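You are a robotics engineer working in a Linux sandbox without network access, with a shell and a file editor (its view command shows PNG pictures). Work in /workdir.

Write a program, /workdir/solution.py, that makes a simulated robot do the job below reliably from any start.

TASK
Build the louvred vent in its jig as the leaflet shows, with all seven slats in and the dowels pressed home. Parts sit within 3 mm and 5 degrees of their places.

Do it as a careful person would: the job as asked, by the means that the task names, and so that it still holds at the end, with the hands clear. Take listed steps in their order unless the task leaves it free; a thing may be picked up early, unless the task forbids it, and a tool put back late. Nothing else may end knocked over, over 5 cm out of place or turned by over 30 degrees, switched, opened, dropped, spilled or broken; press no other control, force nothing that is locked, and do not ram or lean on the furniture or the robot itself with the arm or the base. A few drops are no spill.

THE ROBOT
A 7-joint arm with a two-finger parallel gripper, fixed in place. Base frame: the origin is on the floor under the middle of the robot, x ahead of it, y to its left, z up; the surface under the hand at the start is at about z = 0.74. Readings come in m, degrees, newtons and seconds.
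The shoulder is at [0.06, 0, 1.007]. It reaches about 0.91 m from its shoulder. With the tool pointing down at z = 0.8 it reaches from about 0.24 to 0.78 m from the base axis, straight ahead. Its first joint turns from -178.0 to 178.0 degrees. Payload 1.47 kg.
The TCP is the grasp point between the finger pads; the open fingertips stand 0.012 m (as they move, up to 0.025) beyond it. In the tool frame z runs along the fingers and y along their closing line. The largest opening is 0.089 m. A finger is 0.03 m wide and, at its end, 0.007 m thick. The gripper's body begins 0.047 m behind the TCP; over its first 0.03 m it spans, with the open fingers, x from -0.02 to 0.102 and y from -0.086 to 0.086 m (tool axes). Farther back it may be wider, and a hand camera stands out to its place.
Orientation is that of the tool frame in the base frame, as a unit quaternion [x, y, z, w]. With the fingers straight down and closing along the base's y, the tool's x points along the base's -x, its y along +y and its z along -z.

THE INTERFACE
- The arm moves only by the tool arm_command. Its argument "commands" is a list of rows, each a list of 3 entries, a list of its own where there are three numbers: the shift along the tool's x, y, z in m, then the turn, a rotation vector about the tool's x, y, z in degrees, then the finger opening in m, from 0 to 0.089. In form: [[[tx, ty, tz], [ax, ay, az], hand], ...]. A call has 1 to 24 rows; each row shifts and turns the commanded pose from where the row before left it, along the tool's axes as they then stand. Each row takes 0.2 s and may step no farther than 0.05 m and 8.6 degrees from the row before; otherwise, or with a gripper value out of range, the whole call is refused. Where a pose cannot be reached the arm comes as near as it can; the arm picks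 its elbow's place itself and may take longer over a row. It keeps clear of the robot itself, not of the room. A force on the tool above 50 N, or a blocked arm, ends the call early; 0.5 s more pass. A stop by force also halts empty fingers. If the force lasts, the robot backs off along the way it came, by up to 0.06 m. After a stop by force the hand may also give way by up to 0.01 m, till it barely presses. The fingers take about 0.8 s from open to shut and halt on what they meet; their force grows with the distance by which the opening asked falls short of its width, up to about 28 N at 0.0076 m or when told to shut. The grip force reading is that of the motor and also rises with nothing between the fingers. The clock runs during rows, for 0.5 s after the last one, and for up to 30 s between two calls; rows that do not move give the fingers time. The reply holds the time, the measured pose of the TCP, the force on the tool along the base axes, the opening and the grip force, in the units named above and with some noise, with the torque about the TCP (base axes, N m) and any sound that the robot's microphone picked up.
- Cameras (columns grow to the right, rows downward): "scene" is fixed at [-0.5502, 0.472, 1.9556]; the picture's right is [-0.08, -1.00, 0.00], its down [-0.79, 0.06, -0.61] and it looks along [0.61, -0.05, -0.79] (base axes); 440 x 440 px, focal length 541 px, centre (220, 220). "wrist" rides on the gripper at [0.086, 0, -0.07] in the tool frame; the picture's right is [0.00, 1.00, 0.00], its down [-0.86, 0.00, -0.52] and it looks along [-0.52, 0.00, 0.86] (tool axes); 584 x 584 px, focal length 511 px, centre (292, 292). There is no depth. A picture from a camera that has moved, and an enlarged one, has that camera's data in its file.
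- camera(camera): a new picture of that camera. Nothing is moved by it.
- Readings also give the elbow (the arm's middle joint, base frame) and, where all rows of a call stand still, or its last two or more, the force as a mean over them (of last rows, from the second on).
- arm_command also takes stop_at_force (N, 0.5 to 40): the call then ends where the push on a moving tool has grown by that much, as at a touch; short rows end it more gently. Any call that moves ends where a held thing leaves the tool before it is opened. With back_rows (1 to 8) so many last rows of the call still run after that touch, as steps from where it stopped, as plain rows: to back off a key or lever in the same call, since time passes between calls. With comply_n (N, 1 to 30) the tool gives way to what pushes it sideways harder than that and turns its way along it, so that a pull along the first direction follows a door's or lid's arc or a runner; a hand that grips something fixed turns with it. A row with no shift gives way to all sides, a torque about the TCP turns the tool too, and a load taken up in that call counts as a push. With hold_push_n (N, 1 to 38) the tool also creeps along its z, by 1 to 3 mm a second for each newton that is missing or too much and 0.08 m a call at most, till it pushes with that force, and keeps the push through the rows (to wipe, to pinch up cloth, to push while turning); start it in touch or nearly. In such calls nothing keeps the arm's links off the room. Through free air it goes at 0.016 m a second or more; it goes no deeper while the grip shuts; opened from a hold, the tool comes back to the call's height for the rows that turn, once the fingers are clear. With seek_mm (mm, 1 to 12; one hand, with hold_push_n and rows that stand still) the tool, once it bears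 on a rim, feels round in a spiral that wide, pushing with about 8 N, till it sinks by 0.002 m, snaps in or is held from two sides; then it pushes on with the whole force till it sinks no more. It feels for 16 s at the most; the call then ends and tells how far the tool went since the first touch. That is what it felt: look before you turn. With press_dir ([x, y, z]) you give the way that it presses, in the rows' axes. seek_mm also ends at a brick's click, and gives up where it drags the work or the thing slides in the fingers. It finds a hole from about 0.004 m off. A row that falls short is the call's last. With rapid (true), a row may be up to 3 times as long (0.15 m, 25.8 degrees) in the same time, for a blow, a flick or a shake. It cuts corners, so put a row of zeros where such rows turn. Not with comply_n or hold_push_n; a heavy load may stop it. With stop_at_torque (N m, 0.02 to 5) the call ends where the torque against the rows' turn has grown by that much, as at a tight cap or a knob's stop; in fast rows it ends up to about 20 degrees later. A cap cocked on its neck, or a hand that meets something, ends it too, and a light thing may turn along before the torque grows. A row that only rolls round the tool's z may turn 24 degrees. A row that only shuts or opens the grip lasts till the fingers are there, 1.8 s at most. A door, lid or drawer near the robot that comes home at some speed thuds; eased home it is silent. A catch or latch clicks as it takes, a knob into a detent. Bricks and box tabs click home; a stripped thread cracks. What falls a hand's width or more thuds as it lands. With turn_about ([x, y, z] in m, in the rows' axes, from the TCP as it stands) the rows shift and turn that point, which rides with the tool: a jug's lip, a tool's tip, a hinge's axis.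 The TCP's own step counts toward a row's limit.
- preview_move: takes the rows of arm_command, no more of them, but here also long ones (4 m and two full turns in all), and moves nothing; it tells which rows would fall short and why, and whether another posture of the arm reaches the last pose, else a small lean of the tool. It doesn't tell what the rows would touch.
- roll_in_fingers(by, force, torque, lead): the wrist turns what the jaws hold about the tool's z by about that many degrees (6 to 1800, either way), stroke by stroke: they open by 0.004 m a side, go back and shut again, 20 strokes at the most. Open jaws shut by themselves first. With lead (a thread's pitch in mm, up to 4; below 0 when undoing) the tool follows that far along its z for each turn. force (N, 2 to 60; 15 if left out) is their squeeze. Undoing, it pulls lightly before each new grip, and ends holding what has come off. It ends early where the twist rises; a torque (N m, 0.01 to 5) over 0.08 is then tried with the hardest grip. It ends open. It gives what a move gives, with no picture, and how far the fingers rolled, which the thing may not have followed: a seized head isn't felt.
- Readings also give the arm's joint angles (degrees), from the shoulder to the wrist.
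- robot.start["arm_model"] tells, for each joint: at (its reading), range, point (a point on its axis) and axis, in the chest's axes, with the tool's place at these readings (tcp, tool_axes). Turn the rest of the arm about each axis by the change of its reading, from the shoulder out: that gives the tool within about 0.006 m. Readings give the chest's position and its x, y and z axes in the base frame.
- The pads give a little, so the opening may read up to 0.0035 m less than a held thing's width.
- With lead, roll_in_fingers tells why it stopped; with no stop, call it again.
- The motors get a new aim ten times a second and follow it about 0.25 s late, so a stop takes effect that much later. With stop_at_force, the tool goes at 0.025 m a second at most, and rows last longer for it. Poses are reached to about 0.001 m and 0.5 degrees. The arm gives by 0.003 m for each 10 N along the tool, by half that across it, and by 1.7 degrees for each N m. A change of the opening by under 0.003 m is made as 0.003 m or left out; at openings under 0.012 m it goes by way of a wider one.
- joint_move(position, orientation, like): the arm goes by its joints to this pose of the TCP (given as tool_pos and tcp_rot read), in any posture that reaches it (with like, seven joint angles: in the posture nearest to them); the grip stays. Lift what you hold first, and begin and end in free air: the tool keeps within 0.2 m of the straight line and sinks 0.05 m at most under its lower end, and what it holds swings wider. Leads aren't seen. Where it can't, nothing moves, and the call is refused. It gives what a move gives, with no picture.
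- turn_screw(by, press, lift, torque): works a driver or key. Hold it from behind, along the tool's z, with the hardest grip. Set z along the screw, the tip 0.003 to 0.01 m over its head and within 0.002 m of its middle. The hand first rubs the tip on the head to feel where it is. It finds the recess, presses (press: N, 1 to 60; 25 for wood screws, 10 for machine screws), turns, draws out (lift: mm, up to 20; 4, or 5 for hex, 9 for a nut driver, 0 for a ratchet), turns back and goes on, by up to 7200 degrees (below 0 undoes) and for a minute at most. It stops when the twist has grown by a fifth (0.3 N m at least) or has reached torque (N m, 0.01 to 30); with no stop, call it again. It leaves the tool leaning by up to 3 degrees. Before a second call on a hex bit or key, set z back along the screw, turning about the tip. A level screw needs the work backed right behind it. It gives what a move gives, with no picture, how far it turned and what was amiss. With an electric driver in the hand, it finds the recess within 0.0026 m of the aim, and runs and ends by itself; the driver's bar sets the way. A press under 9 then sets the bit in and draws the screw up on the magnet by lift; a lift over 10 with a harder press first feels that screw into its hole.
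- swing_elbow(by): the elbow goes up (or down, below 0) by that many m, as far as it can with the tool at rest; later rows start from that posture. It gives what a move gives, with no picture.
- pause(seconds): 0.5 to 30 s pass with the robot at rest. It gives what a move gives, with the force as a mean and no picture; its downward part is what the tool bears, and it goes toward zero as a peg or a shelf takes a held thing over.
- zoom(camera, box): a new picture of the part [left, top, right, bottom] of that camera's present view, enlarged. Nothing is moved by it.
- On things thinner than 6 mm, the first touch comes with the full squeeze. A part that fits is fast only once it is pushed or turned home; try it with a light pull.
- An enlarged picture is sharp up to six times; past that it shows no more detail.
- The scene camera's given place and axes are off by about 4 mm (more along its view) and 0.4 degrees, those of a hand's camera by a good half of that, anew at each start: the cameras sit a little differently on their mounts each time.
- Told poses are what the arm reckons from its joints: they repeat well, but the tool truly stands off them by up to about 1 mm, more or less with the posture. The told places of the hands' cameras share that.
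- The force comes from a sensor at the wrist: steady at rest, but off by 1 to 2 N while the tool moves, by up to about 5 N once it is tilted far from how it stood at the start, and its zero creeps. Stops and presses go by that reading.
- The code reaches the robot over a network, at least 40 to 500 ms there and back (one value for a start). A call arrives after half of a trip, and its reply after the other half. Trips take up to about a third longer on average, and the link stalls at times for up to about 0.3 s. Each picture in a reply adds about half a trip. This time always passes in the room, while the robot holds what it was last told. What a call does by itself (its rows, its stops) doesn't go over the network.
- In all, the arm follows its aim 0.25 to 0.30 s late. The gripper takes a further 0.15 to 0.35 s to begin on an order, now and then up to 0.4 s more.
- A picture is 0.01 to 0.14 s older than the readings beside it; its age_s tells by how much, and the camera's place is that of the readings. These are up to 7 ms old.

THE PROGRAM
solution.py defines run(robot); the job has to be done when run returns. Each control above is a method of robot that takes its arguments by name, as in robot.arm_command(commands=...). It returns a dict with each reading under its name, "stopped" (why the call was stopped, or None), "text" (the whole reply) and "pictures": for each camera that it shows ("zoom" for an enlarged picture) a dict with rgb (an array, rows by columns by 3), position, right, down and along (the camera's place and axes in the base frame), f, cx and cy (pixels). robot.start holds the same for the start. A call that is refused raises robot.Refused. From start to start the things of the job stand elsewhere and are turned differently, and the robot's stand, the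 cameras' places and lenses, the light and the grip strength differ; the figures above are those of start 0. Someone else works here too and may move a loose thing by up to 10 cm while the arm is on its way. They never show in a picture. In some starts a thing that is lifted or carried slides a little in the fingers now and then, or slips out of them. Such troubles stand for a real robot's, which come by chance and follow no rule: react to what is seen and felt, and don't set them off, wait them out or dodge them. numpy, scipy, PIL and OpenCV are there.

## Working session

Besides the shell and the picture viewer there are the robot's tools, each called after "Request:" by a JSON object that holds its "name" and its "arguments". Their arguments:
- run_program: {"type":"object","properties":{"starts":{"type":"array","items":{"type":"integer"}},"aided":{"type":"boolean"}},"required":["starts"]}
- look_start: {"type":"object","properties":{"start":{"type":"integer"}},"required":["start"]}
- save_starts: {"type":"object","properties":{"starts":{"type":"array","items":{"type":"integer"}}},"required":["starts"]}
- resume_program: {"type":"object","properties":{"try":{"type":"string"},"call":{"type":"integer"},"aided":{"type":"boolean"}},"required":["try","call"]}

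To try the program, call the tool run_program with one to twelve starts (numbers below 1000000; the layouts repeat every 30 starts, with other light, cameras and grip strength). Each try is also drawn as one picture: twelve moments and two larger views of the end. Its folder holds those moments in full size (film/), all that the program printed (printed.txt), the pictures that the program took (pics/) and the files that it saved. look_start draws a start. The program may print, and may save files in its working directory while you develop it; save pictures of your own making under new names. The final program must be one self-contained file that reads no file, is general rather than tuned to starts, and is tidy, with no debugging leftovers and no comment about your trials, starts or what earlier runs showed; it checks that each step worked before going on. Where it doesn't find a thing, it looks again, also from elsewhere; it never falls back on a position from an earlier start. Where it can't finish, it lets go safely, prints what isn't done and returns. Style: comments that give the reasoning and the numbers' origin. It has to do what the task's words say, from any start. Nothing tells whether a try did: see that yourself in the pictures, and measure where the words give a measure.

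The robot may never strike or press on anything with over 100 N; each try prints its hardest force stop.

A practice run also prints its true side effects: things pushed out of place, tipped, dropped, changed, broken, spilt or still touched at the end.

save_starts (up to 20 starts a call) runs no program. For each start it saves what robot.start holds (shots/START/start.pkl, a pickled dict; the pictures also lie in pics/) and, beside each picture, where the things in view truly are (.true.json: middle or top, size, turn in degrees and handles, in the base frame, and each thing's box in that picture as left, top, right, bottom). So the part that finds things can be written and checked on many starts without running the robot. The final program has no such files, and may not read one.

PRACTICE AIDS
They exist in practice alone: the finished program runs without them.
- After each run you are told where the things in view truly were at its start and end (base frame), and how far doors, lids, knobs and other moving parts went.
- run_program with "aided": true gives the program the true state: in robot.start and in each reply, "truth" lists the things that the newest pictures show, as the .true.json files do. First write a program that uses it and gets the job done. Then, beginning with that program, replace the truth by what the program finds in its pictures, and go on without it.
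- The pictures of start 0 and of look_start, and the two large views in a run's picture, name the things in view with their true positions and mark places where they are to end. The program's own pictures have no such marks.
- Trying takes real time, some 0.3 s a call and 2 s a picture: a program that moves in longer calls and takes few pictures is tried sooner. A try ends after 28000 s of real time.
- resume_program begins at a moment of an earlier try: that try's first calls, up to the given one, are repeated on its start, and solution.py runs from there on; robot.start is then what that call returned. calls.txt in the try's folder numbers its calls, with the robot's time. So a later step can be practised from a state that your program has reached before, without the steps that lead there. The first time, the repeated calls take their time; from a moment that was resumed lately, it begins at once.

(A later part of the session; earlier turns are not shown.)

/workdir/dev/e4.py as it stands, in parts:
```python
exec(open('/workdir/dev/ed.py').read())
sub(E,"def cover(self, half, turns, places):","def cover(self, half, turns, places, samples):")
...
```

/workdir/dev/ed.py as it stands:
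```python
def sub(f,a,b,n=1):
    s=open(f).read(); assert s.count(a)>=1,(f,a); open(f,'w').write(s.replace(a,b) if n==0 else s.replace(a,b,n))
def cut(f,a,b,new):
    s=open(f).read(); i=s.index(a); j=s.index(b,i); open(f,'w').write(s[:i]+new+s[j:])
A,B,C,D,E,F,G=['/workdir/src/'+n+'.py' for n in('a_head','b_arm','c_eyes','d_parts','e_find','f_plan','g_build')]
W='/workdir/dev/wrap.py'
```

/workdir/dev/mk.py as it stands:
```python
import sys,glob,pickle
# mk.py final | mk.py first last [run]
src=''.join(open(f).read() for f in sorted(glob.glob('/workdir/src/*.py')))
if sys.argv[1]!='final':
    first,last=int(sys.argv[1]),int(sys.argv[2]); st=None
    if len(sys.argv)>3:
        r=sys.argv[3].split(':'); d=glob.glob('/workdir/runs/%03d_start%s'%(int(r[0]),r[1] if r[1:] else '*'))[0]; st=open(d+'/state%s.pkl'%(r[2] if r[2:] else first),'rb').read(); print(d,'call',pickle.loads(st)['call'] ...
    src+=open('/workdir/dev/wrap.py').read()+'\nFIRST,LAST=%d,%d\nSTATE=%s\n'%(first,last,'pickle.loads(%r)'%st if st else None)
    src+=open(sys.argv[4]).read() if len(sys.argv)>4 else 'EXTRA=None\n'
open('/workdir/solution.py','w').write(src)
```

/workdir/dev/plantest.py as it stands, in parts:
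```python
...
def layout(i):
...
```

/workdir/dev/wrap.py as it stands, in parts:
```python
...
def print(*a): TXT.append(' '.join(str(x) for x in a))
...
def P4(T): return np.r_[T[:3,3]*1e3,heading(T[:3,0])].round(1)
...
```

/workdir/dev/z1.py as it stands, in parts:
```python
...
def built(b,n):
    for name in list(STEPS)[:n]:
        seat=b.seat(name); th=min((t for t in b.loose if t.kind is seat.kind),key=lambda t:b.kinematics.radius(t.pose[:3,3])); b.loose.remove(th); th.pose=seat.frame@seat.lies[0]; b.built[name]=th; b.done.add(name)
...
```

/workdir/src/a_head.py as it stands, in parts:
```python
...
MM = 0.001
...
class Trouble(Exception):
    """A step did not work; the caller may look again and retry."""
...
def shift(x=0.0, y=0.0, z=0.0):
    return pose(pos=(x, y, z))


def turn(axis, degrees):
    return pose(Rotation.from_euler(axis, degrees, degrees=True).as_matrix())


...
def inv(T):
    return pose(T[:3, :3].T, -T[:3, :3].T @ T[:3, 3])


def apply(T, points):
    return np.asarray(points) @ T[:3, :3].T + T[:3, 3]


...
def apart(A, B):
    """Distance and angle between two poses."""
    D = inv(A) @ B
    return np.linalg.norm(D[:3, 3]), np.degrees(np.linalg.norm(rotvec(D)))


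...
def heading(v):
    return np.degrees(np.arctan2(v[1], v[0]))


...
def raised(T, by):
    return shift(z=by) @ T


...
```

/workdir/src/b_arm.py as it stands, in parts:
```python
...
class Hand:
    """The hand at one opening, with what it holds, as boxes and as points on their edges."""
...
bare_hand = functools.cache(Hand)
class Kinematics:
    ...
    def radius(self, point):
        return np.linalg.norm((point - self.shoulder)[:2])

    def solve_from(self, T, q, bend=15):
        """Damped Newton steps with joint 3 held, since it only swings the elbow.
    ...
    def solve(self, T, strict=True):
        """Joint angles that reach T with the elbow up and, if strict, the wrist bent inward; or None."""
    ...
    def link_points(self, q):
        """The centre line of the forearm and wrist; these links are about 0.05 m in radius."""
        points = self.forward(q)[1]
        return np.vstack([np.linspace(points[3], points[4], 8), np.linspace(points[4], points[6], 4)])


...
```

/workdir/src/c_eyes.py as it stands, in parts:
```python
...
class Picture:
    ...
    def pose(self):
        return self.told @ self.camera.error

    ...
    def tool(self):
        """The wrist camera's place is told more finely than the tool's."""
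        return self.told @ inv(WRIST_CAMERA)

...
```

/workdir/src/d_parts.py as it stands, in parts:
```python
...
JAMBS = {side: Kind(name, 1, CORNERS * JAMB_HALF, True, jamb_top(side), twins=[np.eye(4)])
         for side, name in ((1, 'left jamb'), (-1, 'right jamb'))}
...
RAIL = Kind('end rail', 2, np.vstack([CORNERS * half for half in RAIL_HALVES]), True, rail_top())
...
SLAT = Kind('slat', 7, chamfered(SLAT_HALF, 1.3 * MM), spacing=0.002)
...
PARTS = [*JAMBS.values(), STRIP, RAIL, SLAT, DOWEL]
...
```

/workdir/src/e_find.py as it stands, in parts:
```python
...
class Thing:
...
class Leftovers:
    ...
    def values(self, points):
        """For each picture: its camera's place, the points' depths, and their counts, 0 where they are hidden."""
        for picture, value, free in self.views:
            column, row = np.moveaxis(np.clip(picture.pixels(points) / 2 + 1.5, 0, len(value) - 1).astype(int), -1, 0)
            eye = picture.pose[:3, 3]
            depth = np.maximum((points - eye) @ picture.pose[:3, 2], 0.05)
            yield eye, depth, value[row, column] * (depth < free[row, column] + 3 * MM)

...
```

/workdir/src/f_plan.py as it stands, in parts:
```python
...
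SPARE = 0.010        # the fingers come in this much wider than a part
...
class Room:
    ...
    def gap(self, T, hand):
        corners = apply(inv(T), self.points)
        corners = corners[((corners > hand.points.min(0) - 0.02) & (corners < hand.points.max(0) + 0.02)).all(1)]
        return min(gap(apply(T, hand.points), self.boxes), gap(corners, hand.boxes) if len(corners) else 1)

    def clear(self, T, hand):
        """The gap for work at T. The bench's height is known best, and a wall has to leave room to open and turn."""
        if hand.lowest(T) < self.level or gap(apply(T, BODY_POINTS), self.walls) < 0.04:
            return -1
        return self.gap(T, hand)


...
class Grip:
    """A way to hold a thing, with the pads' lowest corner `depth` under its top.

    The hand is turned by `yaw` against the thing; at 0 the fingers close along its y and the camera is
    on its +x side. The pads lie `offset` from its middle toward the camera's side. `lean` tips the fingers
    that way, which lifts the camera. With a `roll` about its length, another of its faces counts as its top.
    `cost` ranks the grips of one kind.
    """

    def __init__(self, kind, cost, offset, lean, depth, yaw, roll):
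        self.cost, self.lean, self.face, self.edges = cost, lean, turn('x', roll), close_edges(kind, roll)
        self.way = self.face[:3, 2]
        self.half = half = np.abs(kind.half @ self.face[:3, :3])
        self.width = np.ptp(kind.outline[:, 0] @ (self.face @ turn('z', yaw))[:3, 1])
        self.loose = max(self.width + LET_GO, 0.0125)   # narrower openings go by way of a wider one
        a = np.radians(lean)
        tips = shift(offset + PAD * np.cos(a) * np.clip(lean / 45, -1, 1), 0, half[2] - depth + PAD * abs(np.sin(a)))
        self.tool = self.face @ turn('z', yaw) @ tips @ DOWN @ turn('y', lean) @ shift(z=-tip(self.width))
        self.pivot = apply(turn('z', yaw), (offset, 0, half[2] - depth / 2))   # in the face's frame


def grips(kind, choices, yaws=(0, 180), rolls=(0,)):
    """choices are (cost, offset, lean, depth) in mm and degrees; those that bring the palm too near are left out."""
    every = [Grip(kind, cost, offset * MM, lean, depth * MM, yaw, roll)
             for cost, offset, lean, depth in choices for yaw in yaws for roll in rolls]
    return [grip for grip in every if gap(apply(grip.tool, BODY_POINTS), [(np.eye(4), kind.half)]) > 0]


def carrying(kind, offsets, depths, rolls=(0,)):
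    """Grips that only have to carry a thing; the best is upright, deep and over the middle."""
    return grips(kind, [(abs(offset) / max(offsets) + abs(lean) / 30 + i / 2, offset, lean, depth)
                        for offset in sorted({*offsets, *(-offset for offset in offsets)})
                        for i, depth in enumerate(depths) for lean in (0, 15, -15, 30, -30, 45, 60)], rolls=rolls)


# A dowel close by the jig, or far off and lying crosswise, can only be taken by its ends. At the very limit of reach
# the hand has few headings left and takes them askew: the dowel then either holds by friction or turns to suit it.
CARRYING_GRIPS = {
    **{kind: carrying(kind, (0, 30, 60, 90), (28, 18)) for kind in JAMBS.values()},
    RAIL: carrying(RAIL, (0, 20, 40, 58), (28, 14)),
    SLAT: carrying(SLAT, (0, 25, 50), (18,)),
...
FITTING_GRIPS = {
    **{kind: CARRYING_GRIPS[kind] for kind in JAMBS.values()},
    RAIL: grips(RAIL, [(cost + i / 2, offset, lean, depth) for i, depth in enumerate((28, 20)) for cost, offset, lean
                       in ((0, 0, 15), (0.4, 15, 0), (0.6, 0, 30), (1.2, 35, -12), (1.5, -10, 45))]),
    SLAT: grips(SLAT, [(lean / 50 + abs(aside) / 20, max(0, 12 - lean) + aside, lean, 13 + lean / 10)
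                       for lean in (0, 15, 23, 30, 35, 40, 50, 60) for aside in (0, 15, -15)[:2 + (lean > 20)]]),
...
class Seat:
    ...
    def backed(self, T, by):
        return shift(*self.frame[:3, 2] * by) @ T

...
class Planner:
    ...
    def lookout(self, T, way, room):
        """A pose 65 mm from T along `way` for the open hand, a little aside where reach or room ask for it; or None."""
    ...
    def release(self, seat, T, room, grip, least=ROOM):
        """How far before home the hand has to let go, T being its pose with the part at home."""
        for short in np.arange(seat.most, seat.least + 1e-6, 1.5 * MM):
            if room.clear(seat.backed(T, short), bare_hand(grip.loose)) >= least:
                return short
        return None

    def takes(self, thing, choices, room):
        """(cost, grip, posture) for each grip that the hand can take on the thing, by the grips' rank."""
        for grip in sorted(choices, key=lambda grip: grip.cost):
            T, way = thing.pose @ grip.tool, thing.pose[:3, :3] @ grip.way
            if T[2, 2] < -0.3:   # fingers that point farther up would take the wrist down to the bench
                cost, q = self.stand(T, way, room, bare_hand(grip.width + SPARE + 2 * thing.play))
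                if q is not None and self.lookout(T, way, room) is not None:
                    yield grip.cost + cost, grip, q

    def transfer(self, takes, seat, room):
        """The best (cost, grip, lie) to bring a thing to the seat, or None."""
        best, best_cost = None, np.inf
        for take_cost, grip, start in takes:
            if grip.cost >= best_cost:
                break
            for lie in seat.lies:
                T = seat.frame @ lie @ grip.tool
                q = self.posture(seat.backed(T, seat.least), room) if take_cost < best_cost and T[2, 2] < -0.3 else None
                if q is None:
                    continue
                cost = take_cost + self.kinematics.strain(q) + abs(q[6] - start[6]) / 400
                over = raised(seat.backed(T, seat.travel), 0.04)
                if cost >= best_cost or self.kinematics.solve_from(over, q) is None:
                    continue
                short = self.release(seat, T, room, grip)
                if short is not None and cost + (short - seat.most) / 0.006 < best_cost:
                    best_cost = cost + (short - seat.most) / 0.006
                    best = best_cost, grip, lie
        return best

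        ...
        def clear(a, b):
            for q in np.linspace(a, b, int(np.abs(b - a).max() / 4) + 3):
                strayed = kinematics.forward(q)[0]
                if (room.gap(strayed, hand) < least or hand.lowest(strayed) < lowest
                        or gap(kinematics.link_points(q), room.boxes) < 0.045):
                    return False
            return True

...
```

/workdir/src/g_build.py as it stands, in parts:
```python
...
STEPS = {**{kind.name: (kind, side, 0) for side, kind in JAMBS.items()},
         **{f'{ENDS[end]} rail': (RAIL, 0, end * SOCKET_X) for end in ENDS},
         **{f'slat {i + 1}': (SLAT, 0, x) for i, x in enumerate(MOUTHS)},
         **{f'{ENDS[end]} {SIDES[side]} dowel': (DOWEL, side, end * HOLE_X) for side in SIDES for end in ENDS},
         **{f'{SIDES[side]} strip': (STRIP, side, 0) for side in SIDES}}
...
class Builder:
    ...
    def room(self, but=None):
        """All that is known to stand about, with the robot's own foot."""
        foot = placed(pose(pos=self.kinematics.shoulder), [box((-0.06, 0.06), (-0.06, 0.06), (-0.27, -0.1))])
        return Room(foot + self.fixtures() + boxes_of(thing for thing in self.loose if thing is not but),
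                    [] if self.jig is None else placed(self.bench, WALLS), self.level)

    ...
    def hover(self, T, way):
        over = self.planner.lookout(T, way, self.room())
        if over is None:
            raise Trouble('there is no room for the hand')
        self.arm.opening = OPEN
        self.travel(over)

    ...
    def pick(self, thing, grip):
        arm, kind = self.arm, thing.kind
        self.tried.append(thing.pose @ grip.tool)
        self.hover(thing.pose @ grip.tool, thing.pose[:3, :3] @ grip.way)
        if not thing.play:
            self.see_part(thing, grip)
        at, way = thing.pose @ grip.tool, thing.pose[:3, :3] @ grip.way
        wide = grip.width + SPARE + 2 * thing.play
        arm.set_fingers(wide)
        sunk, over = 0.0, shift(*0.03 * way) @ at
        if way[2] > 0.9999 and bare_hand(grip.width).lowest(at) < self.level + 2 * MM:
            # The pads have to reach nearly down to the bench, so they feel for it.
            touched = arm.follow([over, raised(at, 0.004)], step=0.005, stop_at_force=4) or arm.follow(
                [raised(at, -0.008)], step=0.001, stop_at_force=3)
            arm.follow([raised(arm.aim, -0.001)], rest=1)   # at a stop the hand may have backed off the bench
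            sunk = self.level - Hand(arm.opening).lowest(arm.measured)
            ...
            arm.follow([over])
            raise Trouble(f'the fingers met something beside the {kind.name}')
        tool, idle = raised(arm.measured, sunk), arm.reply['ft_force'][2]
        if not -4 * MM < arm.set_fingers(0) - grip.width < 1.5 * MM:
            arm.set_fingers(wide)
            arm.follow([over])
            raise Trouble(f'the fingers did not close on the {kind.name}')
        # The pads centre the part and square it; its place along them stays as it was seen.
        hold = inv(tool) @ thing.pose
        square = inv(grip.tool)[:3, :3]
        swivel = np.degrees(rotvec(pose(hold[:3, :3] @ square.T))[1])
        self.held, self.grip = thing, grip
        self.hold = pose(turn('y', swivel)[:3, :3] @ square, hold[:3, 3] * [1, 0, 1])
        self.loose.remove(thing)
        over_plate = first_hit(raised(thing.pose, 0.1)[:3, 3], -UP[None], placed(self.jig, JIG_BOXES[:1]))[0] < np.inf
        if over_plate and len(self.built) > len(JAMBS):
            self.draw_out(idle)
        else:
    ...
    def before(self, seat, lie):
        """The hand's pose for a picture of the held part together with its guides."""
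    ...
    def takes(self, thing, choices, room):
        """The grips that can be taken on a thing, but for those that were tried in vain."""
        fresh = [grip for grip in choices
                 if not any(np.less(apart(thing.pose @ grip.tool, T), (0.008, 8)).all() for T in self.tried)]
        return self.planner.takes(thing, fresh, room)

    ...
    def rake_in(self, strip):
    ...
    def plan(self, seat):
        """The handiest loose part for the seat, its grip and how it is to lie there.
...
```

```bash
cd /workdir && cat > dev/z2.py <<'E'
__name__='x'; exec(open('/workdir/dev/z1.py').read())
b=layout(22); built(b,10); th=[t for t in b.loose if t.kind is SLAT][0]; room=b.room(th); K=b.kinematics
seat=b.seat('slat 7'); print(K.radius(seat.frame[:3,3]))
for g in FITTING_GRIPS[SLAT]:
    o=[]
    for lie in seat.lies:
        T=seat.frame@lie@g.tool; B=seat.backed(T,seat.least); q=K.solve(B); ql=K.solve(B,False)
        if q is None: w='ik' if ql is None else 'ikl%s'%ql.round()
        elif gap(K.link_points(q),room.boxes)<.05: w='link%.0f'%(gap(K.link_points(q),room.boxes)*1e3)
        elif K.solve_from(raised(seat.backed(T,seat.travel),.04),q) is None: w='over'
        else: w='rel %s %s %.0f'%(b.planner.release(seat,T,room,g),q.round(),room.clear(B,bare_hand(g.loose))*1e3)
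        o.append('h%d z%.2f %s'%(heading(T[:3,0]),T[2,2],w))
    if g.tool[0,0]>0: print(g.lean,round(g.pivot[0]*1e3),o)
E
OMP_NUM_THREADS=1 python dev/z2.py
```

```text
0.652313610700367
0 12 ['h135 z-0.71 ikl[  47.   26.    0.  111. -141.    3.   53.]', 'h-45 z-0.71 ik']
0 27 ['h135 z-0.71 ikl[  49.   26.    0.  112. -136.    4.   49.]', 'h-45 z-0.71 ik']
15 0 ['h145 z-0.68 ikl[ 52.  23.   0. 117. 123.  12. 151.]', 'h-55 z-0.68 over']
15 15 ['h145 z-0.68 ikl[ 53.  24.   0. 116. 125.  11. 150.]', 'h-55 z-0.68 over']
23 0 ['h151 z-0.65 over', 'h-61 z-0.65 over']
23 15 ['h151 z-0.65 over', 'h-61 z-0.65 over']
23 -15 ['h151 z-0.65 over', 'h-61 z-0.65 over']
30 0 ['h157 z-0.61 over', 'h-67 z-0.61 over']
30 15 ['h157 z-0.61 over', 'h-67 z-0.61 over']
30 -15 ['h157 z-0.61 over', 'h-67 z-0.61 over']
35 0 ['h161 z-0.58 over', 'h-71 z-0.58 over']
35 15 ['h161 z-0.58 over', 'h-71 z-0.58 over']
35 -15 ['h161 z-0.58 over', 'h-71 z-0.58 over']
40 0 ['h165 z-0.54 over', 'h-75 z-0.54 over']
40 15 ['h165 z-0.54 over', 'h-75 z-0.54 over']
40 -15 ['h165 z-0.54 over', 'h-75 z-0.54 over']
50 0 ['h175 z-0.45 over', 'h-85 z-0.45 ik']
50 15 ['h175 z-0.45 over', 'h-85 z-0.45 ik']
50 -15 ['h175 z-0.45 over', 'h-85 z-0.45 ik']
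60 0 ['h-174 z-0.35 ik', 'h-95 z-0.35 ik']
60 15 ['h-174 z-0.35 over', 'h-95 z-0.35 ik']
60 -15 ['h-174 z-0.35 ik', 'h-95 z-0.35 ik']
```

```bash
cd /workdir && cat > dev/z2.py <<'E'
__name__='x'; exec(open('/workdir/dev/z1.py').read())
b=layout(22); built(b,10); th=[t for t in b.loose if t.kind is SLAT][0]; room=b.room(th); K=b.kinematics
print(K.low,K.high)
seat=b.seat('slat 7'); print(K.radius(seat.frame[:3,3]))
R_=lambda q:None if q is None else q.round().astype(int).tolist()
for g in FITTING_GRIPS[SLAT]:
    if g.tool[0,0]<0 or abs(g.pivot[0])>.013: continue
    for lie in seat.lies:
        T=seat.frame@lie@g.tool; B=seat.backed(T,seat.least); q=K.solve(B,False)
        if q is None: continue
        O=seat.backed(T,seat.travel)
        print(g.lean,'h%d'%heading(T[:3,0]),'home',R_(K.solve_from(seat.backed(T,seat.most),q)),'least',R_(q),'rim+15',R_(K.solve_from(seat.backed(O,.015),q)),'over',R_(K.solve_from(raised(O,.04),q)),R_(K.solve(raised(O,.04),False)))
E
OMP_NUM_THREADS=1 python dev/z2.py
```

```text
[-170. -111. -170.    2. -170.  -90. -170.] [170. 113. 170. 176. 170. 173. 170.]
0.652313610700367
0 h135 home [47, 28, 0, 109, -142, 3, 54] least [47, 26, 0, 111, -141, 3, 53] rim+15 [47, 19, 0, 117, -138, 2, 50] over [45, 17, 0, 118, -119, 0, 29] [45, 17, 0, 118, -119, 0, 28]
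15 h145 home [51, 26, 0, 115, 123, 12, 151] least [52, 23, 0, 117, 123, 12, 151] rim+15 [52, 17, 0, 123, 121, 11, 154] over [53, 15, 0, 122, 109, 10, 167] [53, 15, 0, 122, 109, 10, 167]
15 h-55 home [51, 25, 0, 117, -106, 20, -158] least [52, 23, 0, 119, -105, 20, -159] rim+15 [52, 17, 0, 125, -103, 20, -161] over None None
23 h151 home [47, 25, 0, 118, 111, 23, 159] least [48, 23, 0, 120, 110, 23, 160] rim+15 [48, 17, 0, 125, 108, 22, 162] over None None
23 h-61 home [56, 26, 0, 117, -96, 31, -164] least [56, 24, 0, 119, -96, 31, -164] rim+15 [57, 18, 0, 124, -94, 31, -166] over None None
30 h157 home [44, 26, 0, 118, 103, 32, 163] least [43, 24, 0, 120, 103, 32, 164] rim+15 [43, 17, 0, 125, 101, 32, 166] over None None
30 h-67 home [60, 28, 0, 115, -90, 40, -166] least [60, 26, 0, 117, -90, 40, -167] rim+15 [61, 20, 0, 122, -88, 40, -168] over None None
35 h161 home [41, 28, 0, 117, 99, 39, 165] least [41, 25, 0, 119, 98, 39, 166] rim+15 [40, 19, 0, 124, 97, 39, 167] over None None
35 h-71 home [62, 30, 0, 112, -86, 46, -168] least [63, 28, 0, 114, -86, 46, -168] rim+15 [64, 22, 0, 120, -84, 47, -169] over None None
40 h165 home [38, 29, 0, 115, 95, 45, 166] least [38, 27, 0, 117, 94, 45, 167] rim+15 [37, 21, 0, 123, 93, 45, 168] over None None
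40 h-75 home [65, 33, 0, 109, -83, 53, -169] least [65, 31, 0, 111, -82, 53, -169] rim+15 [66, 25, 0, 117, -81, 53, -170] over None None
50 h175 home [33, 35, 0, 109, 88, 58, 168] least [33, 33, 0, 112, 88, 58, 169] rim+15 [32, 26, 0, 117, 87, 58, 169] over None None
```

```bash
cd /workdir && python - <<'E'
exec(open('dev/ed.py').read())
sub(F,'''                over = raised(seat.backed(T, seat.travel), 0.04)
                if cost >= best_cost or self.kinematics.solve_from(over, q) is None:
                    continue
''','''                rim = seat.backed(T, seat.travel)
                if cost >= best_cost or self.kinematics.solve_from(seat.backed(rim, 0.02), q) is None:
                    continue
                cost += 2 * (self.kinematics.solve_from(raised(rim, 0.04), q) is None)   # it has to come in low
''')
sub(F,'''    that way, which lifts the camera. With a `roll` about its length, another of its faces counts as its top.
    `cost` ranks the grips of one kind.
    """

    def __init__(self, kind, cost, offset, lean, depth, yaw, roll):''','''    that way, which lifts the camera. With a `roll` about its length, another of its faces counts as its top.
    With a `cant` the hand comes in tipped about that length, and the closing pads tip the thing with it.
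    `cost` ranks the grips of one kind.
    """

    def __init__(self, kind, cost, offset, lean, depth, yaw, roll, cant):''')
sub(F,'''        self.pivot = apply(turn('z', yaw), (offset, 0, half[2] - depth / 2))   # in the face's frame


def grips(kind, choices, yaws=(0, 180), rolls=(0,)):''','''        self.pivot = apply(turn('z', yaw), (offset, 0, half[2] - depth / 2))   # in the face's frame
        hinge = self.face @ shift(*self.pivot)
        self.tipped = hinge @ turn('x', cant) @ inv(hinge)
        self.entry = self.tipped @ self.tool   # the hand's pose against the thing as it lies
        self.wide = self.width + SPARE + depth * np.tan(np.radians(abs(cant)))


def grips(kind, choices, yaws=(0, 180), rolls=(0,), cants=(0,)):''')
sub(F,'''    every = [Grip(kind, cost, offset * MM, lean, depth * MM, yaw, roll)
             for cost, offset, lean, depth in choices for yaw in yaws for roll in rolls]''','''    every = [Grip(kind, cost + abs(cant) / 4, offset * MM, lean, depth * MM, yaw, roll, cant)
             for cost, offset, lean, depth in choices for yaw in yaws for roll in rolls for cant in cants]''')
sub(F,'''def carrying(kind, offsets, depths, rolls=(0,)):''','''def carrying(kind, offsets, depths, rolls=(0,), cants=(0,)):''')
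sub(F,'''for lean in (0, 15, -15, 30, -30, 45, 60)], rolls=rolls)''','''for lean in (0, 15, -15, 30, -30, 45, 60)],
                 rolls=rolls, cants=cants)''')
sub(F,'''# A dowel close by the jig, or far off''','''# A jamb or a rail that stands far off and crosswise takes a cant: each 10 degrees of it add about 45 mm of reach.
# A dowel close by the jig, or far off''')
sub(F,'''CARRYING_GRIPS = {
    **{kind: carrying(kind, (0, 30, 60, 90), (28, 18)) for kind in JAMBS.values()},
    RAIL: carrying(RAIL, (0, 20, 40, 58), (28, 14)),''','''CANTS = (15, -15, 28, -28)
JAMB_GRIPS = {kind: carrying(kind, (0, 30, 60, 90), (28, 18)) for kind in JAMBS.values()}
CARRYING_GRIPS = {
    **{kind: JAMB_GRIPS[kind] + carrying(kind, (0, 60), (24,), cants=CANTS) for kind in JAMBS.values()},
    RAIL: carrying(RAIL, (0, 20, 40, 58), (28, 14)) + carrying(RAIL, (0, 40), (24,), cants=CANTS),''')
sub(F,'''    **{kind: CARRYING_GRIPS[kind] for kind in JAMBS.values()},
''','''    **JAMB_GRIPS,
''')
sub(F,'''            T, way = thing.pose @ grip.tool, thing.pose[:3, :3] @ grip.way''','''            T, way = thing.pose @ grip.entry, thing.pose[:3, :3] @ grip.way''')
sub(F,'''bare_hand(grip.width + SPARE + 2 * thing.play))''','''bare_hand(grip.wide + 2 * thing.play))''')
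sub(G,'''        self.tried.append(thing.pose @ grip.tool)
        self.hover(thing.pose @ grip.tool, thing.pose[:3, :3] @ grip.way)''','''        self.tried.append(thing.pose @ grip.entry)
        self.hover(thing.pose @ grip.entry, thing.pose[:3, :3] @ grip.way)''')
sub(G,'''        at, way = thing.pose @ grip.tool, thing.pose[:3, :3] @ grip.way
        wide = grip.width + SPARE + 2 * thing.play''','''        at, way = thing.pose @ grip.entry, thing.pose[:3, :3] @ grip.way
        wide = grip.wide + 2 * thing.play''')
sub(G,'''        hold = inv(tool) @ thing.pose
''','''        hold = inv(tool) @ thing.pose @ grip.tipped
''')
sub(G,'''apart(thing.pose @ grip.tool, T), (0.008, 8))''','''apart(thing.pose @ grip.entry, T), (0.008, 8))''')
E
grep -n "grip.tool\|rake.tool\|SPARE" src/*.py | cut -c1-150
cat > dev/z3.py <<'E'
__name__='x'; exec(open('/workdir/dev/z1.py').read())
class Stop(Exception): pass
def simulate(b,first=0,only=None):
    """Plan every step with the real planner and routes; nothing is executed."""
    out=[]; K=b.kinematics; bad=[]
    def route(A,B,room,hand,what):
        qa,qb=K.solve(A,False),K.solve(B,False)
        if qa is None or qb is None: bad.append(what+(':start' if qa is None else ':goal')); return
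        if b.planner.route((A,qa),(B,qb),room,hand,.06) is None: bad.append(what+':route')
    def pick(th,g):
        b._g,b._th=g,th; T=th.pose@g.entry; b.tried.append(T)
        if b.planner.lookout(T,th.pose[:3,:3]@g.way,b.room()) is None: raise Trouble('no room')
    def set_down(T):
        g,th=b._g,b._th; A=raised(th.pose@g.entry,.022); th.pose=T
        route(A,raised(T@g.tool,.04),b.room(th),Hand(g.width,[(inv(g.tool),th.kind.half)]),'stage '+th.kind.name)
        out.append('st:%s/c%.0f'%(th.kind.name[-4:],g.cost))
    def rake(th):
        def hv(T,way):
            if b.planner.lookout(T,way,b.room()) is None: raise Trouble('no room to rake')
            b._in=-T[:3,0]*[1,1,0]; raise Stop
        b.hover=hv
        try: Builder.rake_in(b,th)
        except Stop: out.append('rake'); th.pose=shift(*b._in/np.linalg.norm(b._in)*.06)@th.pose
    def drag(th): raise Trouble('drag')
    b.pick,b.set_down,b.rake_in,b.drag=pick,set_down,rake,drag
    for name in list(STEPS)[first:]:
        seat=b.seat(name); kind=seat.kind; b.tried=[]
        have=[t for t in b.loose if t.kind is kind]
        if not have or only and kind not in only:
            if have: b.loose.remove(min(have,key=lambda t:K.radius(t.pose[:3,3])))
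            b.built[name]=Thing(kind,seat.frame@seat.lies[0]); continue
        try:
            th,g,lie=b.plan(seat); pick(th,g); b.loose.remove(th); b.hold=inv(g.tool)
            route(raised(th.pose@g.tool,.022),b.before(seat,lie),b.room(),Hand(g.width,[(b.hold@shift(*-by*g.way),kind.half) for by in(0,.012)]),name)
        except Trouble as e:
            th=min((t for t in b.loose if t.kind is kind),key=lambda t:K.radius(t.pose[:3,3])); b.loose.remove(th)
            bad.append('FAIL %s (%s) at %s r=%d'%(name,e,P4(inv(b.jig)@th.pose).round().astype(int).tolist(),K.radius(th.pose[:3,3])*1e3))
        th.pose=seat.frame@seat.lies[0]; b.built[name]=th
    return out,bad
if sys.argv[0].endswith('z3.py'):
  for s in eval(sys.argv[1]):
    t0=time.time(); b=layout(s); print(s,P4(inv(b.jig))[[0,1,3]].round(),*simulate(b),round(time.time()-t0),flush=True)
E
(OMP_NUM_THREADS=1 python dev/z3.py '[22,20,21,23]' & OMP_NUM_THREADS=1 python dev/z3.py '[27,25,29,26]'; wait)
```

```text
src/f_plan.py:5:SPARE = 0.010        # the fingers come in this much wider than a part
src/f_plan.py:58:        self.wide = self.width + SPARE + depth * np.tan(np.radians(abs(cant)))
src/f_plan.py:65:    return [grip for grip in every if gap(apply(grip.tool, BODY_POINTS), [(np.eye(4), kind.half)]) > 0]
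src/f_plan.py:235:                T = seat.frame @ lie @ grip.tool
src/g_build.py:347:        square = inv(grip.tool)[:3, :3]
src/g_build.py:694:            T = strip.pose @ shift(along) @ rake.tool
src/g_build.py:799:        grip.tool = inv(self.hold)
27 [-450.  -10.    0.] ['st:rail/c4', 'st:owel/c0', 'st:owel/c1'] [] 15
22 [-600.  -10.  -45.] ['st:owel/c0', 'st:owel/c1', 'st:owel/c1', 'st:trip/c2'] [] 16
25 [-450. -110.    0.] [] [] 7
20 [-450. -210.    0.] ['st:owel/c0', 'st:owel/c0'] ['right strip:goal'] 11
29 [-450. -110.    0.] ['st:owel/c0', 'st:owel/c0'] [] 11
21 [-450. -110.    0.] ['st:owel/c0', 'st:owel/c0', 'st:owel/c7'] [] 17
26 [-600.  -60.  -45.] ['st:owel/c1', 'st:owel/c0', 'st:owel/c0', 'st:trip/c2', 'st:trip/c1'] [] 16
23 [-500.  -60.  -45.] ['st:owel/c1', 'st:owel/c0', 'st:trip/c1'] [] 13
```

```bash
cd /workdir && cat > dev/z4.py <<'E'
__name__='x'; exec(open('/workdir/dev/z3.py').read())
import os
L={}
for i in range(30):
    try: b=layout(i)
    except Exception as e: print(i,e); continue
    L[i]=b
if sys.argv[1]=='list':
    for i,b in L.items():
        print(i,P4(inv(b.jig))[[0,1,3]].round(),len(b.loose),os.path.exists(f'/workdir/dev/lay{i}.pkl'),'leaf',P4(inv(b.jig)@b.leaflet)[[0,1,3]].round(),{k.name[-4:]:int(max([np.linalg.norm(t.pose[:2,3]) for t in b.loose if t.kind is k]+[0])*1e3) for k in PARTS})
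E
OMP_NUM_THREADS=1 python dev/z4.py list; python dev/mk.py 0 17
```

```text
0 [-500.  -11.  -45.] 19 True leaf [206. -96.  -0.] {'jamb': 675, 'trip': 758, 'rail': 543, 'slat': 688, 'owel': 744}
1 [-551. -109.  -45.] 19 True leaf [233.  42.  -1.] {'jamb': 618, 'trip': 764, 'rail': 467, 'slat': 698, 'owel': 784}
2 [-453.  -60.   -1.] 16 False leaf [251.  47.   2.] {'jamb': 466, 'trip': 627, 'rail': 376, 'slat': 611, 'owel': 507}
3 [-500.   -6.  -46.] 19 True leaf [256. -41.   3.] {'jamb': 588, 'trip': 728, 'rail': 539, 'slat': 686, 'owel': 748}
4 [-499.   -9.  -45.] 19 True leaf [231.  34.  10.] {'jamb': 558, 'trip': 762, 'rail': 504, 'slat': 667, 'owel': 806}
5 [-500. -112.  -45.] 19 True leaf [249. 144.  -9.] {'jamb': 594, 'trip': 705, 'rail': 451, 'slat': 705, 'owel': 632}
6 [-500.  -60.  -45.] 19 True leaf [262. 104.   2.] {'jamb': 640, 'trip': 665, 'rail': 594, 'slat': 686, 'owel': 748}
7 [-450.   -8.   -0.] 19 True leaf [198.  69.  -1.] {'jamb': 533, 'trip': 732, 'rail': 436, 'slat': 656, 'owel': 780}
8 [-549.  -11.  -45.] 19 True leaf [220.  68. -14.] {'jamb': 595, 'trip': 744, 'rail': 615, 'slat': 794, 'owel': 863}
9 [-548. -161.  -45.] 19 True leaf [237.  88.  -3.] {'jamb': 681, 'trip': 768, 'rail': 564, 'slat': 685, 'owel': 814}
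10 [-450.  -56.   -0.] 19 True leaf [230. -72.  -4.] {'jamb': 583, 'trip': 681, 'rail': 483, 'slat': 600, 'owel': 702}
11 [-501. -260.   -0.] 19 True leaf [212.  22.  -2.] {'jamb': 715, 'trip': 835, 'rail': 398, 'slat': 644, 'owel': 859}
12 [-440.  -20.    0.] 18 False leaf [224.  97.  -4.] {'jamb': 435, 'trip': 724, 'rail': 403, 'slat': 640, 'owel': 717}
13 [-550.  -60.  -45.] 19 True leaf [261. -56.   1.] {'jamb': 631, 'trip': 824, 'rail': 458, 'slat': 727, 'owel': 766}
14 [-501.  -93.  -45.] 17 False leaf [238. -10.  10.] {'jamb': 615, 'trip': 761, 'rail': 681, 'slat': 660, 'owel': 595}
15 [-500. -260.    0.] 19 True leaf [220.  41.   2.] {'jamb': 711, 'trip': 891, 'rail': 451, 'slat': 651, 'owel': 747}
16 [-503.  -62.  -45.] 18 False leaf [255.  -0.  -8.] {'jamb': 698, 'trip': 690, 'rail': 443, 'slat': 671, 'owel': 871}
17 [-448. -168.    0.] 18 False leaf [223. -16.   3.] {'jamb': 551, 'trip': 829, 'rail': 354, 'slat': 601, 'owel': 706}
18 [-495.    3.  -45.] 18 False leaf [222.  80.  -2.] {'jamb': 501, 'trip': 638, 'rail': 483, 'slat': 717, 'owel': 817}
19 [-550. -109.  -45.] 19 True leaf [224.  93. -13.] {'jamb': 668, 'trip': 801, 'rail': 466, 'slat': 713, 'owel': 849}
20 [-450. -210.    0.] 19 True leaf [264. -89.  -4.] {'jamb': 607, 'trip': 832, 'rail': 380, 'slat': 637, 'owel': 587}
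21 [-450. -110.    0.] 19 True leaf [199. 108.  -4.] {'jamb': 565, 'trip': 747, 'rail': 475, 'slat': 578, 'owel': 677}
22 [-600.  -10.  -45.] 19 True leaf [241. 132.  -8.] {'jamb': 681, 'trip': 791, 'rail': 669, 'slat': 769, 'owel': 862}
23 [-500.  -60.  -45.] 19 True leaf [186.  44.  -3.] {'jamb': 604, 'trip': 762, 'rail': 437, 'slat': 676, 'owel': 813}
24 [-500.  -10.  -45.] 10 True leaf [234.  27.   5.] {'jamb': 0, 'trip': 683, 'rail': 484, 'slat': 708, 'owel': 843}
25 [-450. -110.    0.] 19 True leaf [218. -41.  -3.] {'jamb': 593, 'trip': 737, 'rail': 424, 'slat': 605, 'owel': 732}
26 [-600.  -60.  -45.] 15 True leaf [223. -93.   8.] {'jamb': 704, 'trip': 811, 'rail': 528, 'slat': 633, 'owel': 820}
27 [-450.  -10.    0.] 19 True leaf [207. 106.  -6.] {'jamb': 520, 'trip': 692, 'rail': 807, 'slat': 643, 'owel': 611}
28 [-500.  -10.  -45.] 16 True leaf [231. 119.   2.] {'jamb': 0, 'trip': 728, 'rail': 588, 'slat': 685, 'owel': 834}
29 [-450. -110.    0.] 19 True leaf [240.  63.   6.] {'jamb': 575, 'trip': 722, 'rail': 420, 'slat': 649, 'owel': 762}
```

```bash
cd /workdir && awk 'length>120' solution.py | head; wc -l solution.py; cat dev/mk.py; ls runs | tail -15
```

```text
    if who not in('find_things','jamb_like','find_leaflet','find_slat_block','right_way_round','<listcomp>','fit_closely'):
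        for p in pictures: LOG[p.n]['fits'].append(dict(who=who,edges=edges.astype(np.float32),guess=guess,T=r[0],spread=spread,tint=tint,screens=screens,err=p.camera.error,gain=p.camera.gain.copy(),mask=np.packbits(np.isnan(p.rgb[...,0]))))
            if n=='arm_command' and (len(k)>1 or r['stopped'] or sys._getframe(3).f_code.co_name=='enter'): print('    call',NCALL[0],'t',r['time_s'],'F',r['ft_force'],'M',r['torque'],'w',r['width'],(r['stopped'] or '')[:70])
            if 'short' in r['text'] or 'reach' in r['text'] or 'thud' in r['text'] or (r['stopped'] and 'as much as' not in r['stopped']) or 'sound' in r['text']: print('    TEXT',NCALL[0],r.get('joint angles'),r['text'].split('chest axes:')[-1][50:350].replace('\n',' | '))
_trace('travel',lambda s,r,*a:print('    at',P4(s.arm.aim),'q',s.arm.joints.round().astype(int),'off',P6(inv(s.arm.aim)@s.arm.measured)[:3]))
    if len(r)>1 or np.abs(r[-1]-goal).max()>12 or np.abs(start-goal).max()>60: print('    SWING',len(r),start.round(),goal.round(),r[-1].round())
_trace('take_stock',lambda s,r,*a:print('STOCK',[(t.kind.name,*P4(t.pose).round().astype(int).tolist()) for t in s.loose],None if s.leaflet is None else P4(s.leaflet)))
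_trace('pick',lambda s,r,t,g:print('  picked',t.kind.name,'grip',P6(g.tool),'cost',round(g.cost,2),'w',s.arm.reply['width']))
_trace('enter',lambda s,r,seat,lie,drift,aim:print('  entered',r,'aim',aim,'drift',(P6(inv(seat.frame)@drift@seat.frame))[[0,1,2,5]]))
    r=_gl(s,pic,guess,pivot); pv=shift(*pivot); print('    grain %.2f'%r[1],P6(inv(guess@pv)@r[0]@pv)[[0,2,4]]); return r
2385 solution.py
import sys,glob,pickle
# mk.py final | mk.py first last [run]
src=''.join(open(f).read() for f in sorted(glob.glob('/workdir/src/*.py')))
if sys.argv[1]!='final':
    first,last=int(sys.argv[1]),int(sys.argv[2]); st=None
    if len(sys.argv)>3:
        r=sys.argv[3].split(':'); d=glob.glob('/workdir/runs/%03d_start%s'%(int(r[0]),r[1] if r[1:] else '*'))[0]; st=open(d+'/state%s.pkl'%(r[2] if r[2:] else first),'rb').read(); print(d,'call',pickle.loads(st)['call'])
    src+=open('/workdir/dev/wrap.py').read()+'\nFIRST,LAST=%d,%d\nSTATE=%s\n'%(first,last,'pickle.loads(%r)'%st if st else None)
    src+=open(sys.argv[4]).read() if len(sys.argv)>4 else 'EXTRA=None\n'
open('/workdir/solution.py','w').write(src)
055_start169
056_start166
056_start168
056_start169
056_start184
057_start20
057_start21
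057_start22
057_start23
057_start24
057_start25
057_start26
057_start27
057_start28
057_start29
```

```bash
cd /workdir && diff -r src_bak57 src
```

```text
diff -r src_bak57/f_plan.py src/f_plan.py
40a41
>     With a `cant` the hand comes in tipped about that length, and the closing pads tip the thing with it.
44c45
<     def __init__(self, kind, cost, offset, lean, depth, yaw, roll):
---
>     def __init__(self, kind, cost, offset, lean, depth, yaw, roll, cant):
53a55,58
>         hinge = self.face @ shift(*self.pivot)
>         self.tipped = hinge @ turn('x', cant) @ inv(hinge)
>         self.entry = self.tipped @ self.tool   # the hand's pose against the thing as it lies
>         self.wide = self.width + SPARE + depth * np.tan(np.radians(abs(cant)))
56c61
< def grips(kind, choices, yaws=(0, 180), rolls=(0,)):
---
> def grips(kind, choices, yaws=(0, 180), rolls=(0,), cants=(0,)):
58,59c63,64
<     every = [Grip(kind, cost, offset * MM, lean, depth * MM, yaw, roll)
<              for cost, offset, lean, depth in choices for yaw in yaws for roll in rolls]
---
>     every = [Grip(kind, cost + abs(cant) / 4, offset * MM, lean, depth * MM, yaw, roll, cant)
>              for cost, offset, lean, depth in choices for yaw in yaws for roll in rolls for cant in cants]
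63c68
< def carrying(kind, offsets, depths, rolls=(0,)):
---
> def carrying(kind, offsets, depths, rolls=(0,), cants=(0,)):
67c72,73
<                         for i, depth in enumerate(depths) for lean in (0, 15, -15, 30, -30, 45, 60)], rolls=rolls)
---
>                         for i, depth in enumerate(depths) for lean in (0, 15, -15, 30, -30, 45, 60)],
>                  rolls=rolls, cants=cants)
69a76
> # A jamb or a rail that stands far off and crosswise takes a cant: each 10 degrees of it add about 45 mm of reach.
71a79,80
> CANTS = (15, -15, 28, -28)
> JAMB_GRIPS = {kind: carrying(kind, (0, 30, 60, 90), (28, 18)) for kind in JAMBS.values()}
73,74c82,83
<     **{kind: carrying(kind, (0, 30, 60, 90), (28, 18)) for kind in JAMBS.values()},
<     RAIL: carrying(RAIL, (0, 20, 40, 58), (28, 14)),
---
>     **{kind: JAMB_GRIPS[kind] + carrying(kind, (0, 60), (24,), cants=CANTS) for kind in JAMBS.values()},
>     RAIL: carrying(RAIL, (0, 20, 40, 58), (28, 14)) + carrying(RAIL, (0, 40), (24,), cants=CANTS),
103c112
<     **{kind: CARRYING_GRIPS[kind] for kind in JAMBS.values()},
---
>     **JAMB_GRIPS,
213c222
<             T, way = thing.pose @ grip.tool, thing.pose[:3, :3] @ grip.way
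---
>             T, way = thing.pose @ grip.entry, thing.pose[:3, :3] @ grip.way
215c224
<                 cost, q = self.stand(T, way, room, bare_hand(grip.width + SPARE + 2 * thing.play))
---
>                 cost, q = self.stand(T, way, room, bare_hand(grip.wide + 2 * thing.play))
231,232c240,241
<                 over = raised(seat.backed(T, seat.travel), 0.04)
<                 if cost >= best_cost or self.kinematics.solve_from(over, q) is None:
---
>                 rim = seat.backed(T, seat.travel)
>                 if cost >= best_cost or self.kinematics.solve_from(seat.backed(rim, 0.02), q) is None:
233a243
>                 cost += 2 * (self.kinematics.solve_from(raised(rim, 0.04), q) is None)   # it has to come in low
diff -r src_bak57/g_build.py src/g_build.py
314,315c314,315
<         self.tried.append(thing.pose @ grip.tool)
<         self.hover(thing.pose @ grip.tool, thing.pose[:3, :3] @ grip.way)
---
>         self.tried.append(thing.pose @ grip.entry)
>         self.hover(thing.pose @ grip.entry, thing.pose[:3, :3] @ grip.way)
318,319c318,319
<         at, way = thing.pose @ grip.tool, thing.pose[:3, :3] @ grip.way
<         wide = grip.width + SPARE + 2 * thing.play
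---
>         at, way = thing.pose @ grip.entry, thing.pose[:3, :3] @ grip.way
>         wide = grip.wide + 2 * thing.play
346c346
<         hold = inv(tool) @ thing.pose
---
>         hold = inv(tool) @ thing.pose @ grip.tipped
624c624
<                  if not any(np.less(apart(thing.pose @ grip.tool, T), (0.008, 8)).all() for T in self.tried)]
---
>                  if not any(np.less(apart(thing.pose @ grip.entry, T), (0.008, 8)).all() for T in self.tried)]
```

Request:
{"name": "run_program", "arguments": {"starts": [22,27]}}

```text
start 22: the program ran to its end; ended at 1267 s after 620 calls; force stops 0; side effects: none; picture: runs/059_start22/film.png
truly, at the start (base frame, m): jamb middle [0.294, 0.519, 0.763], turned -137.0 degrees; end rail middle [0.67, 0.034, 0.763], turned 45.0 degrees; cover strip middle [0.212, 0.678, 0.747], turned 47.0 degrees; jamb middle [0.244, 0.639, 0.763], turned -134.0 degrees; end rail middle [0.474, 0.202, 0.763], turned -160.0 degrees; cover strip middle [0.133, 0.781, 0.747], turned 30.0 degrees; slat middle [0.659, 0.397, 0.773], turned -36.0 degrees; slat middle [0.642, 0.371, 0.773], turned -36.0 degrees; slat middle [0.621, 0.348, 0.773], turned -36.0 degrees; slat middle [0.604, 0.321, 0.773], turned -36.0 degrees; slat middle [0.588, 0.295, 0.773], turned -36.0 degrees; slat middle [0.567, 0.272, 0.773], turned -36.0 degrees; slat middle [0.55, 0.246, 0.773], turned -36.0 degrees; dowel middle [0.752, 0.306, 0.745], turned -148.0 degrees; dowel middle [0.841, 0.197, 0.745], turned -63.0 degrees; dowel middle [0.716, 0.253, 0.745], turned 106.0 degrees
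truly, at the end (base frame, m): jamb middle [0.359, 0.489, 0.775], turned -135.0 degrees; end rail middle [0.51, 0.524, 0.775], turned 45.0 degrees; cover strip middle [0.356, 0.491, 0.805], turned 45.0 degrees; jamb middle [0.476, 0.374, 0.775], turned -135.0 degrees; end rail middle [0.325, 0.339, 0.775], turned -135.0 degrees; cover strip middle [0.478, 0.371, 0.805], turned 45.0 degrees; slat middle [0.483, 0.497, 0.777], turned -45.0 degrees; slat middle [0.461, 0.475, 0.777], turned 135.0 degrees; slat middle [0.439, 0.453, 0.777], turned 135.0 degrees; slat middle [0.417, 0.431, 0.777], turned 135.0 degrees; slat middle [0.395, 0.409, 0.777], turned 135.0 degrees; slat middle [0.373, 0.387, 0.777], turned 135.0 degrees; slat middle [0.351, 0.365, 0.777], turned 135.0 degrees; dowel middle [0.404, 0.297, 0.797], turned 49.0 degrees; dowel middle [0.552, 0.445, 0.797], turned 49.0 degrees; dowel middle [0.431, 0.566, 0.797], turned 72.0 degrees
END call 620 t 1266.2 real 1726

start 27: the program ran to its end; ended at 1171 s after 569 calls; force stops 0; side effects: none; picture: runs/059_start27/film.png
truly, at the start (base frame, m): jamb middle [0.426, 0.177, 0.763], turned 172.0 degrees; end rail middle [0.306, -0.181, 0.763], turned -155.0 degrees; cover strip middle [0.458, 0.317, 0.747], turned -2.0 degrees; jamb middle [0.453, 0.252, 0.763], turned 177.0 degrees; end rail middle [0.78, -0.2, 0.763], turned 28.0 degrees; cover strip middle [0.475, 0.501, 0.747], turned 22.0 degrees; slat middle [0.595, -0.24, 0.773], turned -90.0 degrees; slat middle [0.564, -0.242, 0.773], turned -90.0 degrees; slat middle [0.533, -0.238, 0.773], turned -90.0 degrees; slat middle [0.502, -0.24, 0.773], turned -90.0 degrees; slat middle [0.471, -0.242, 0.773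], turned -90.0 degrees; slat middle [0.44, -0.238, 0.773], turned -90.0 degrees; slat middle [0.409, -0.24, 0.773], turned -90.0 degrees; dowel middle [0.368, -0.312, 0.745], turned -171.0 degrees; dowel middle [0.315, -0.306, 0.745], turned 51.0 degrees; dowel middle [0.501, -0.347, 0.745], turned -142.0 degrees
truly, at the end (base frame, m): jamb middle [0.45, 0.092, 0.775], turned 180.0 degrees; end rail middle [0.319, 0.009, 0.775], turned 180.0 degrees; cover strip middle [0.45, 0.095, 0.805], turned 0.0 degrees; jamb middle [0.45, -0.073, 0.775], turned 180.0 degrees; end rail middle [0.581, 0.009, 0.775], turned 0.0 degrees; cover strip middle [0.451, -0.077, 0.805], turned 0.0 degrees; slat middle [0.543, 0.01, 0.777], turned 90.0 degrees; slat middle [0.512, 0.009, 0.777], turned 90.0 degrees; slat middle [0.481, 0.009, 0.777], turned 90.0 degrees; slat middle [0.45, 0.009, 0.777], turned 90.0 degrees; slat middle [0.419, 0.009, 0.777], turned 90.0 degrees; slat middle [0.388, 0.009, 0.777], turned 90.0 degrees; slat middle [0.357, 0.009, 0.777], turned 90.0 degrees; dowel middle [0.345, 0.096, 0.797], turned 0.0 degrees; dowel middle [0.345, -0.076, 0.797], turned -7.0 degrees; dowel middle [0.555, 0.095, 0.797], turned 178.0 degrees
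END call 569 t 1170.3 real 1643
```

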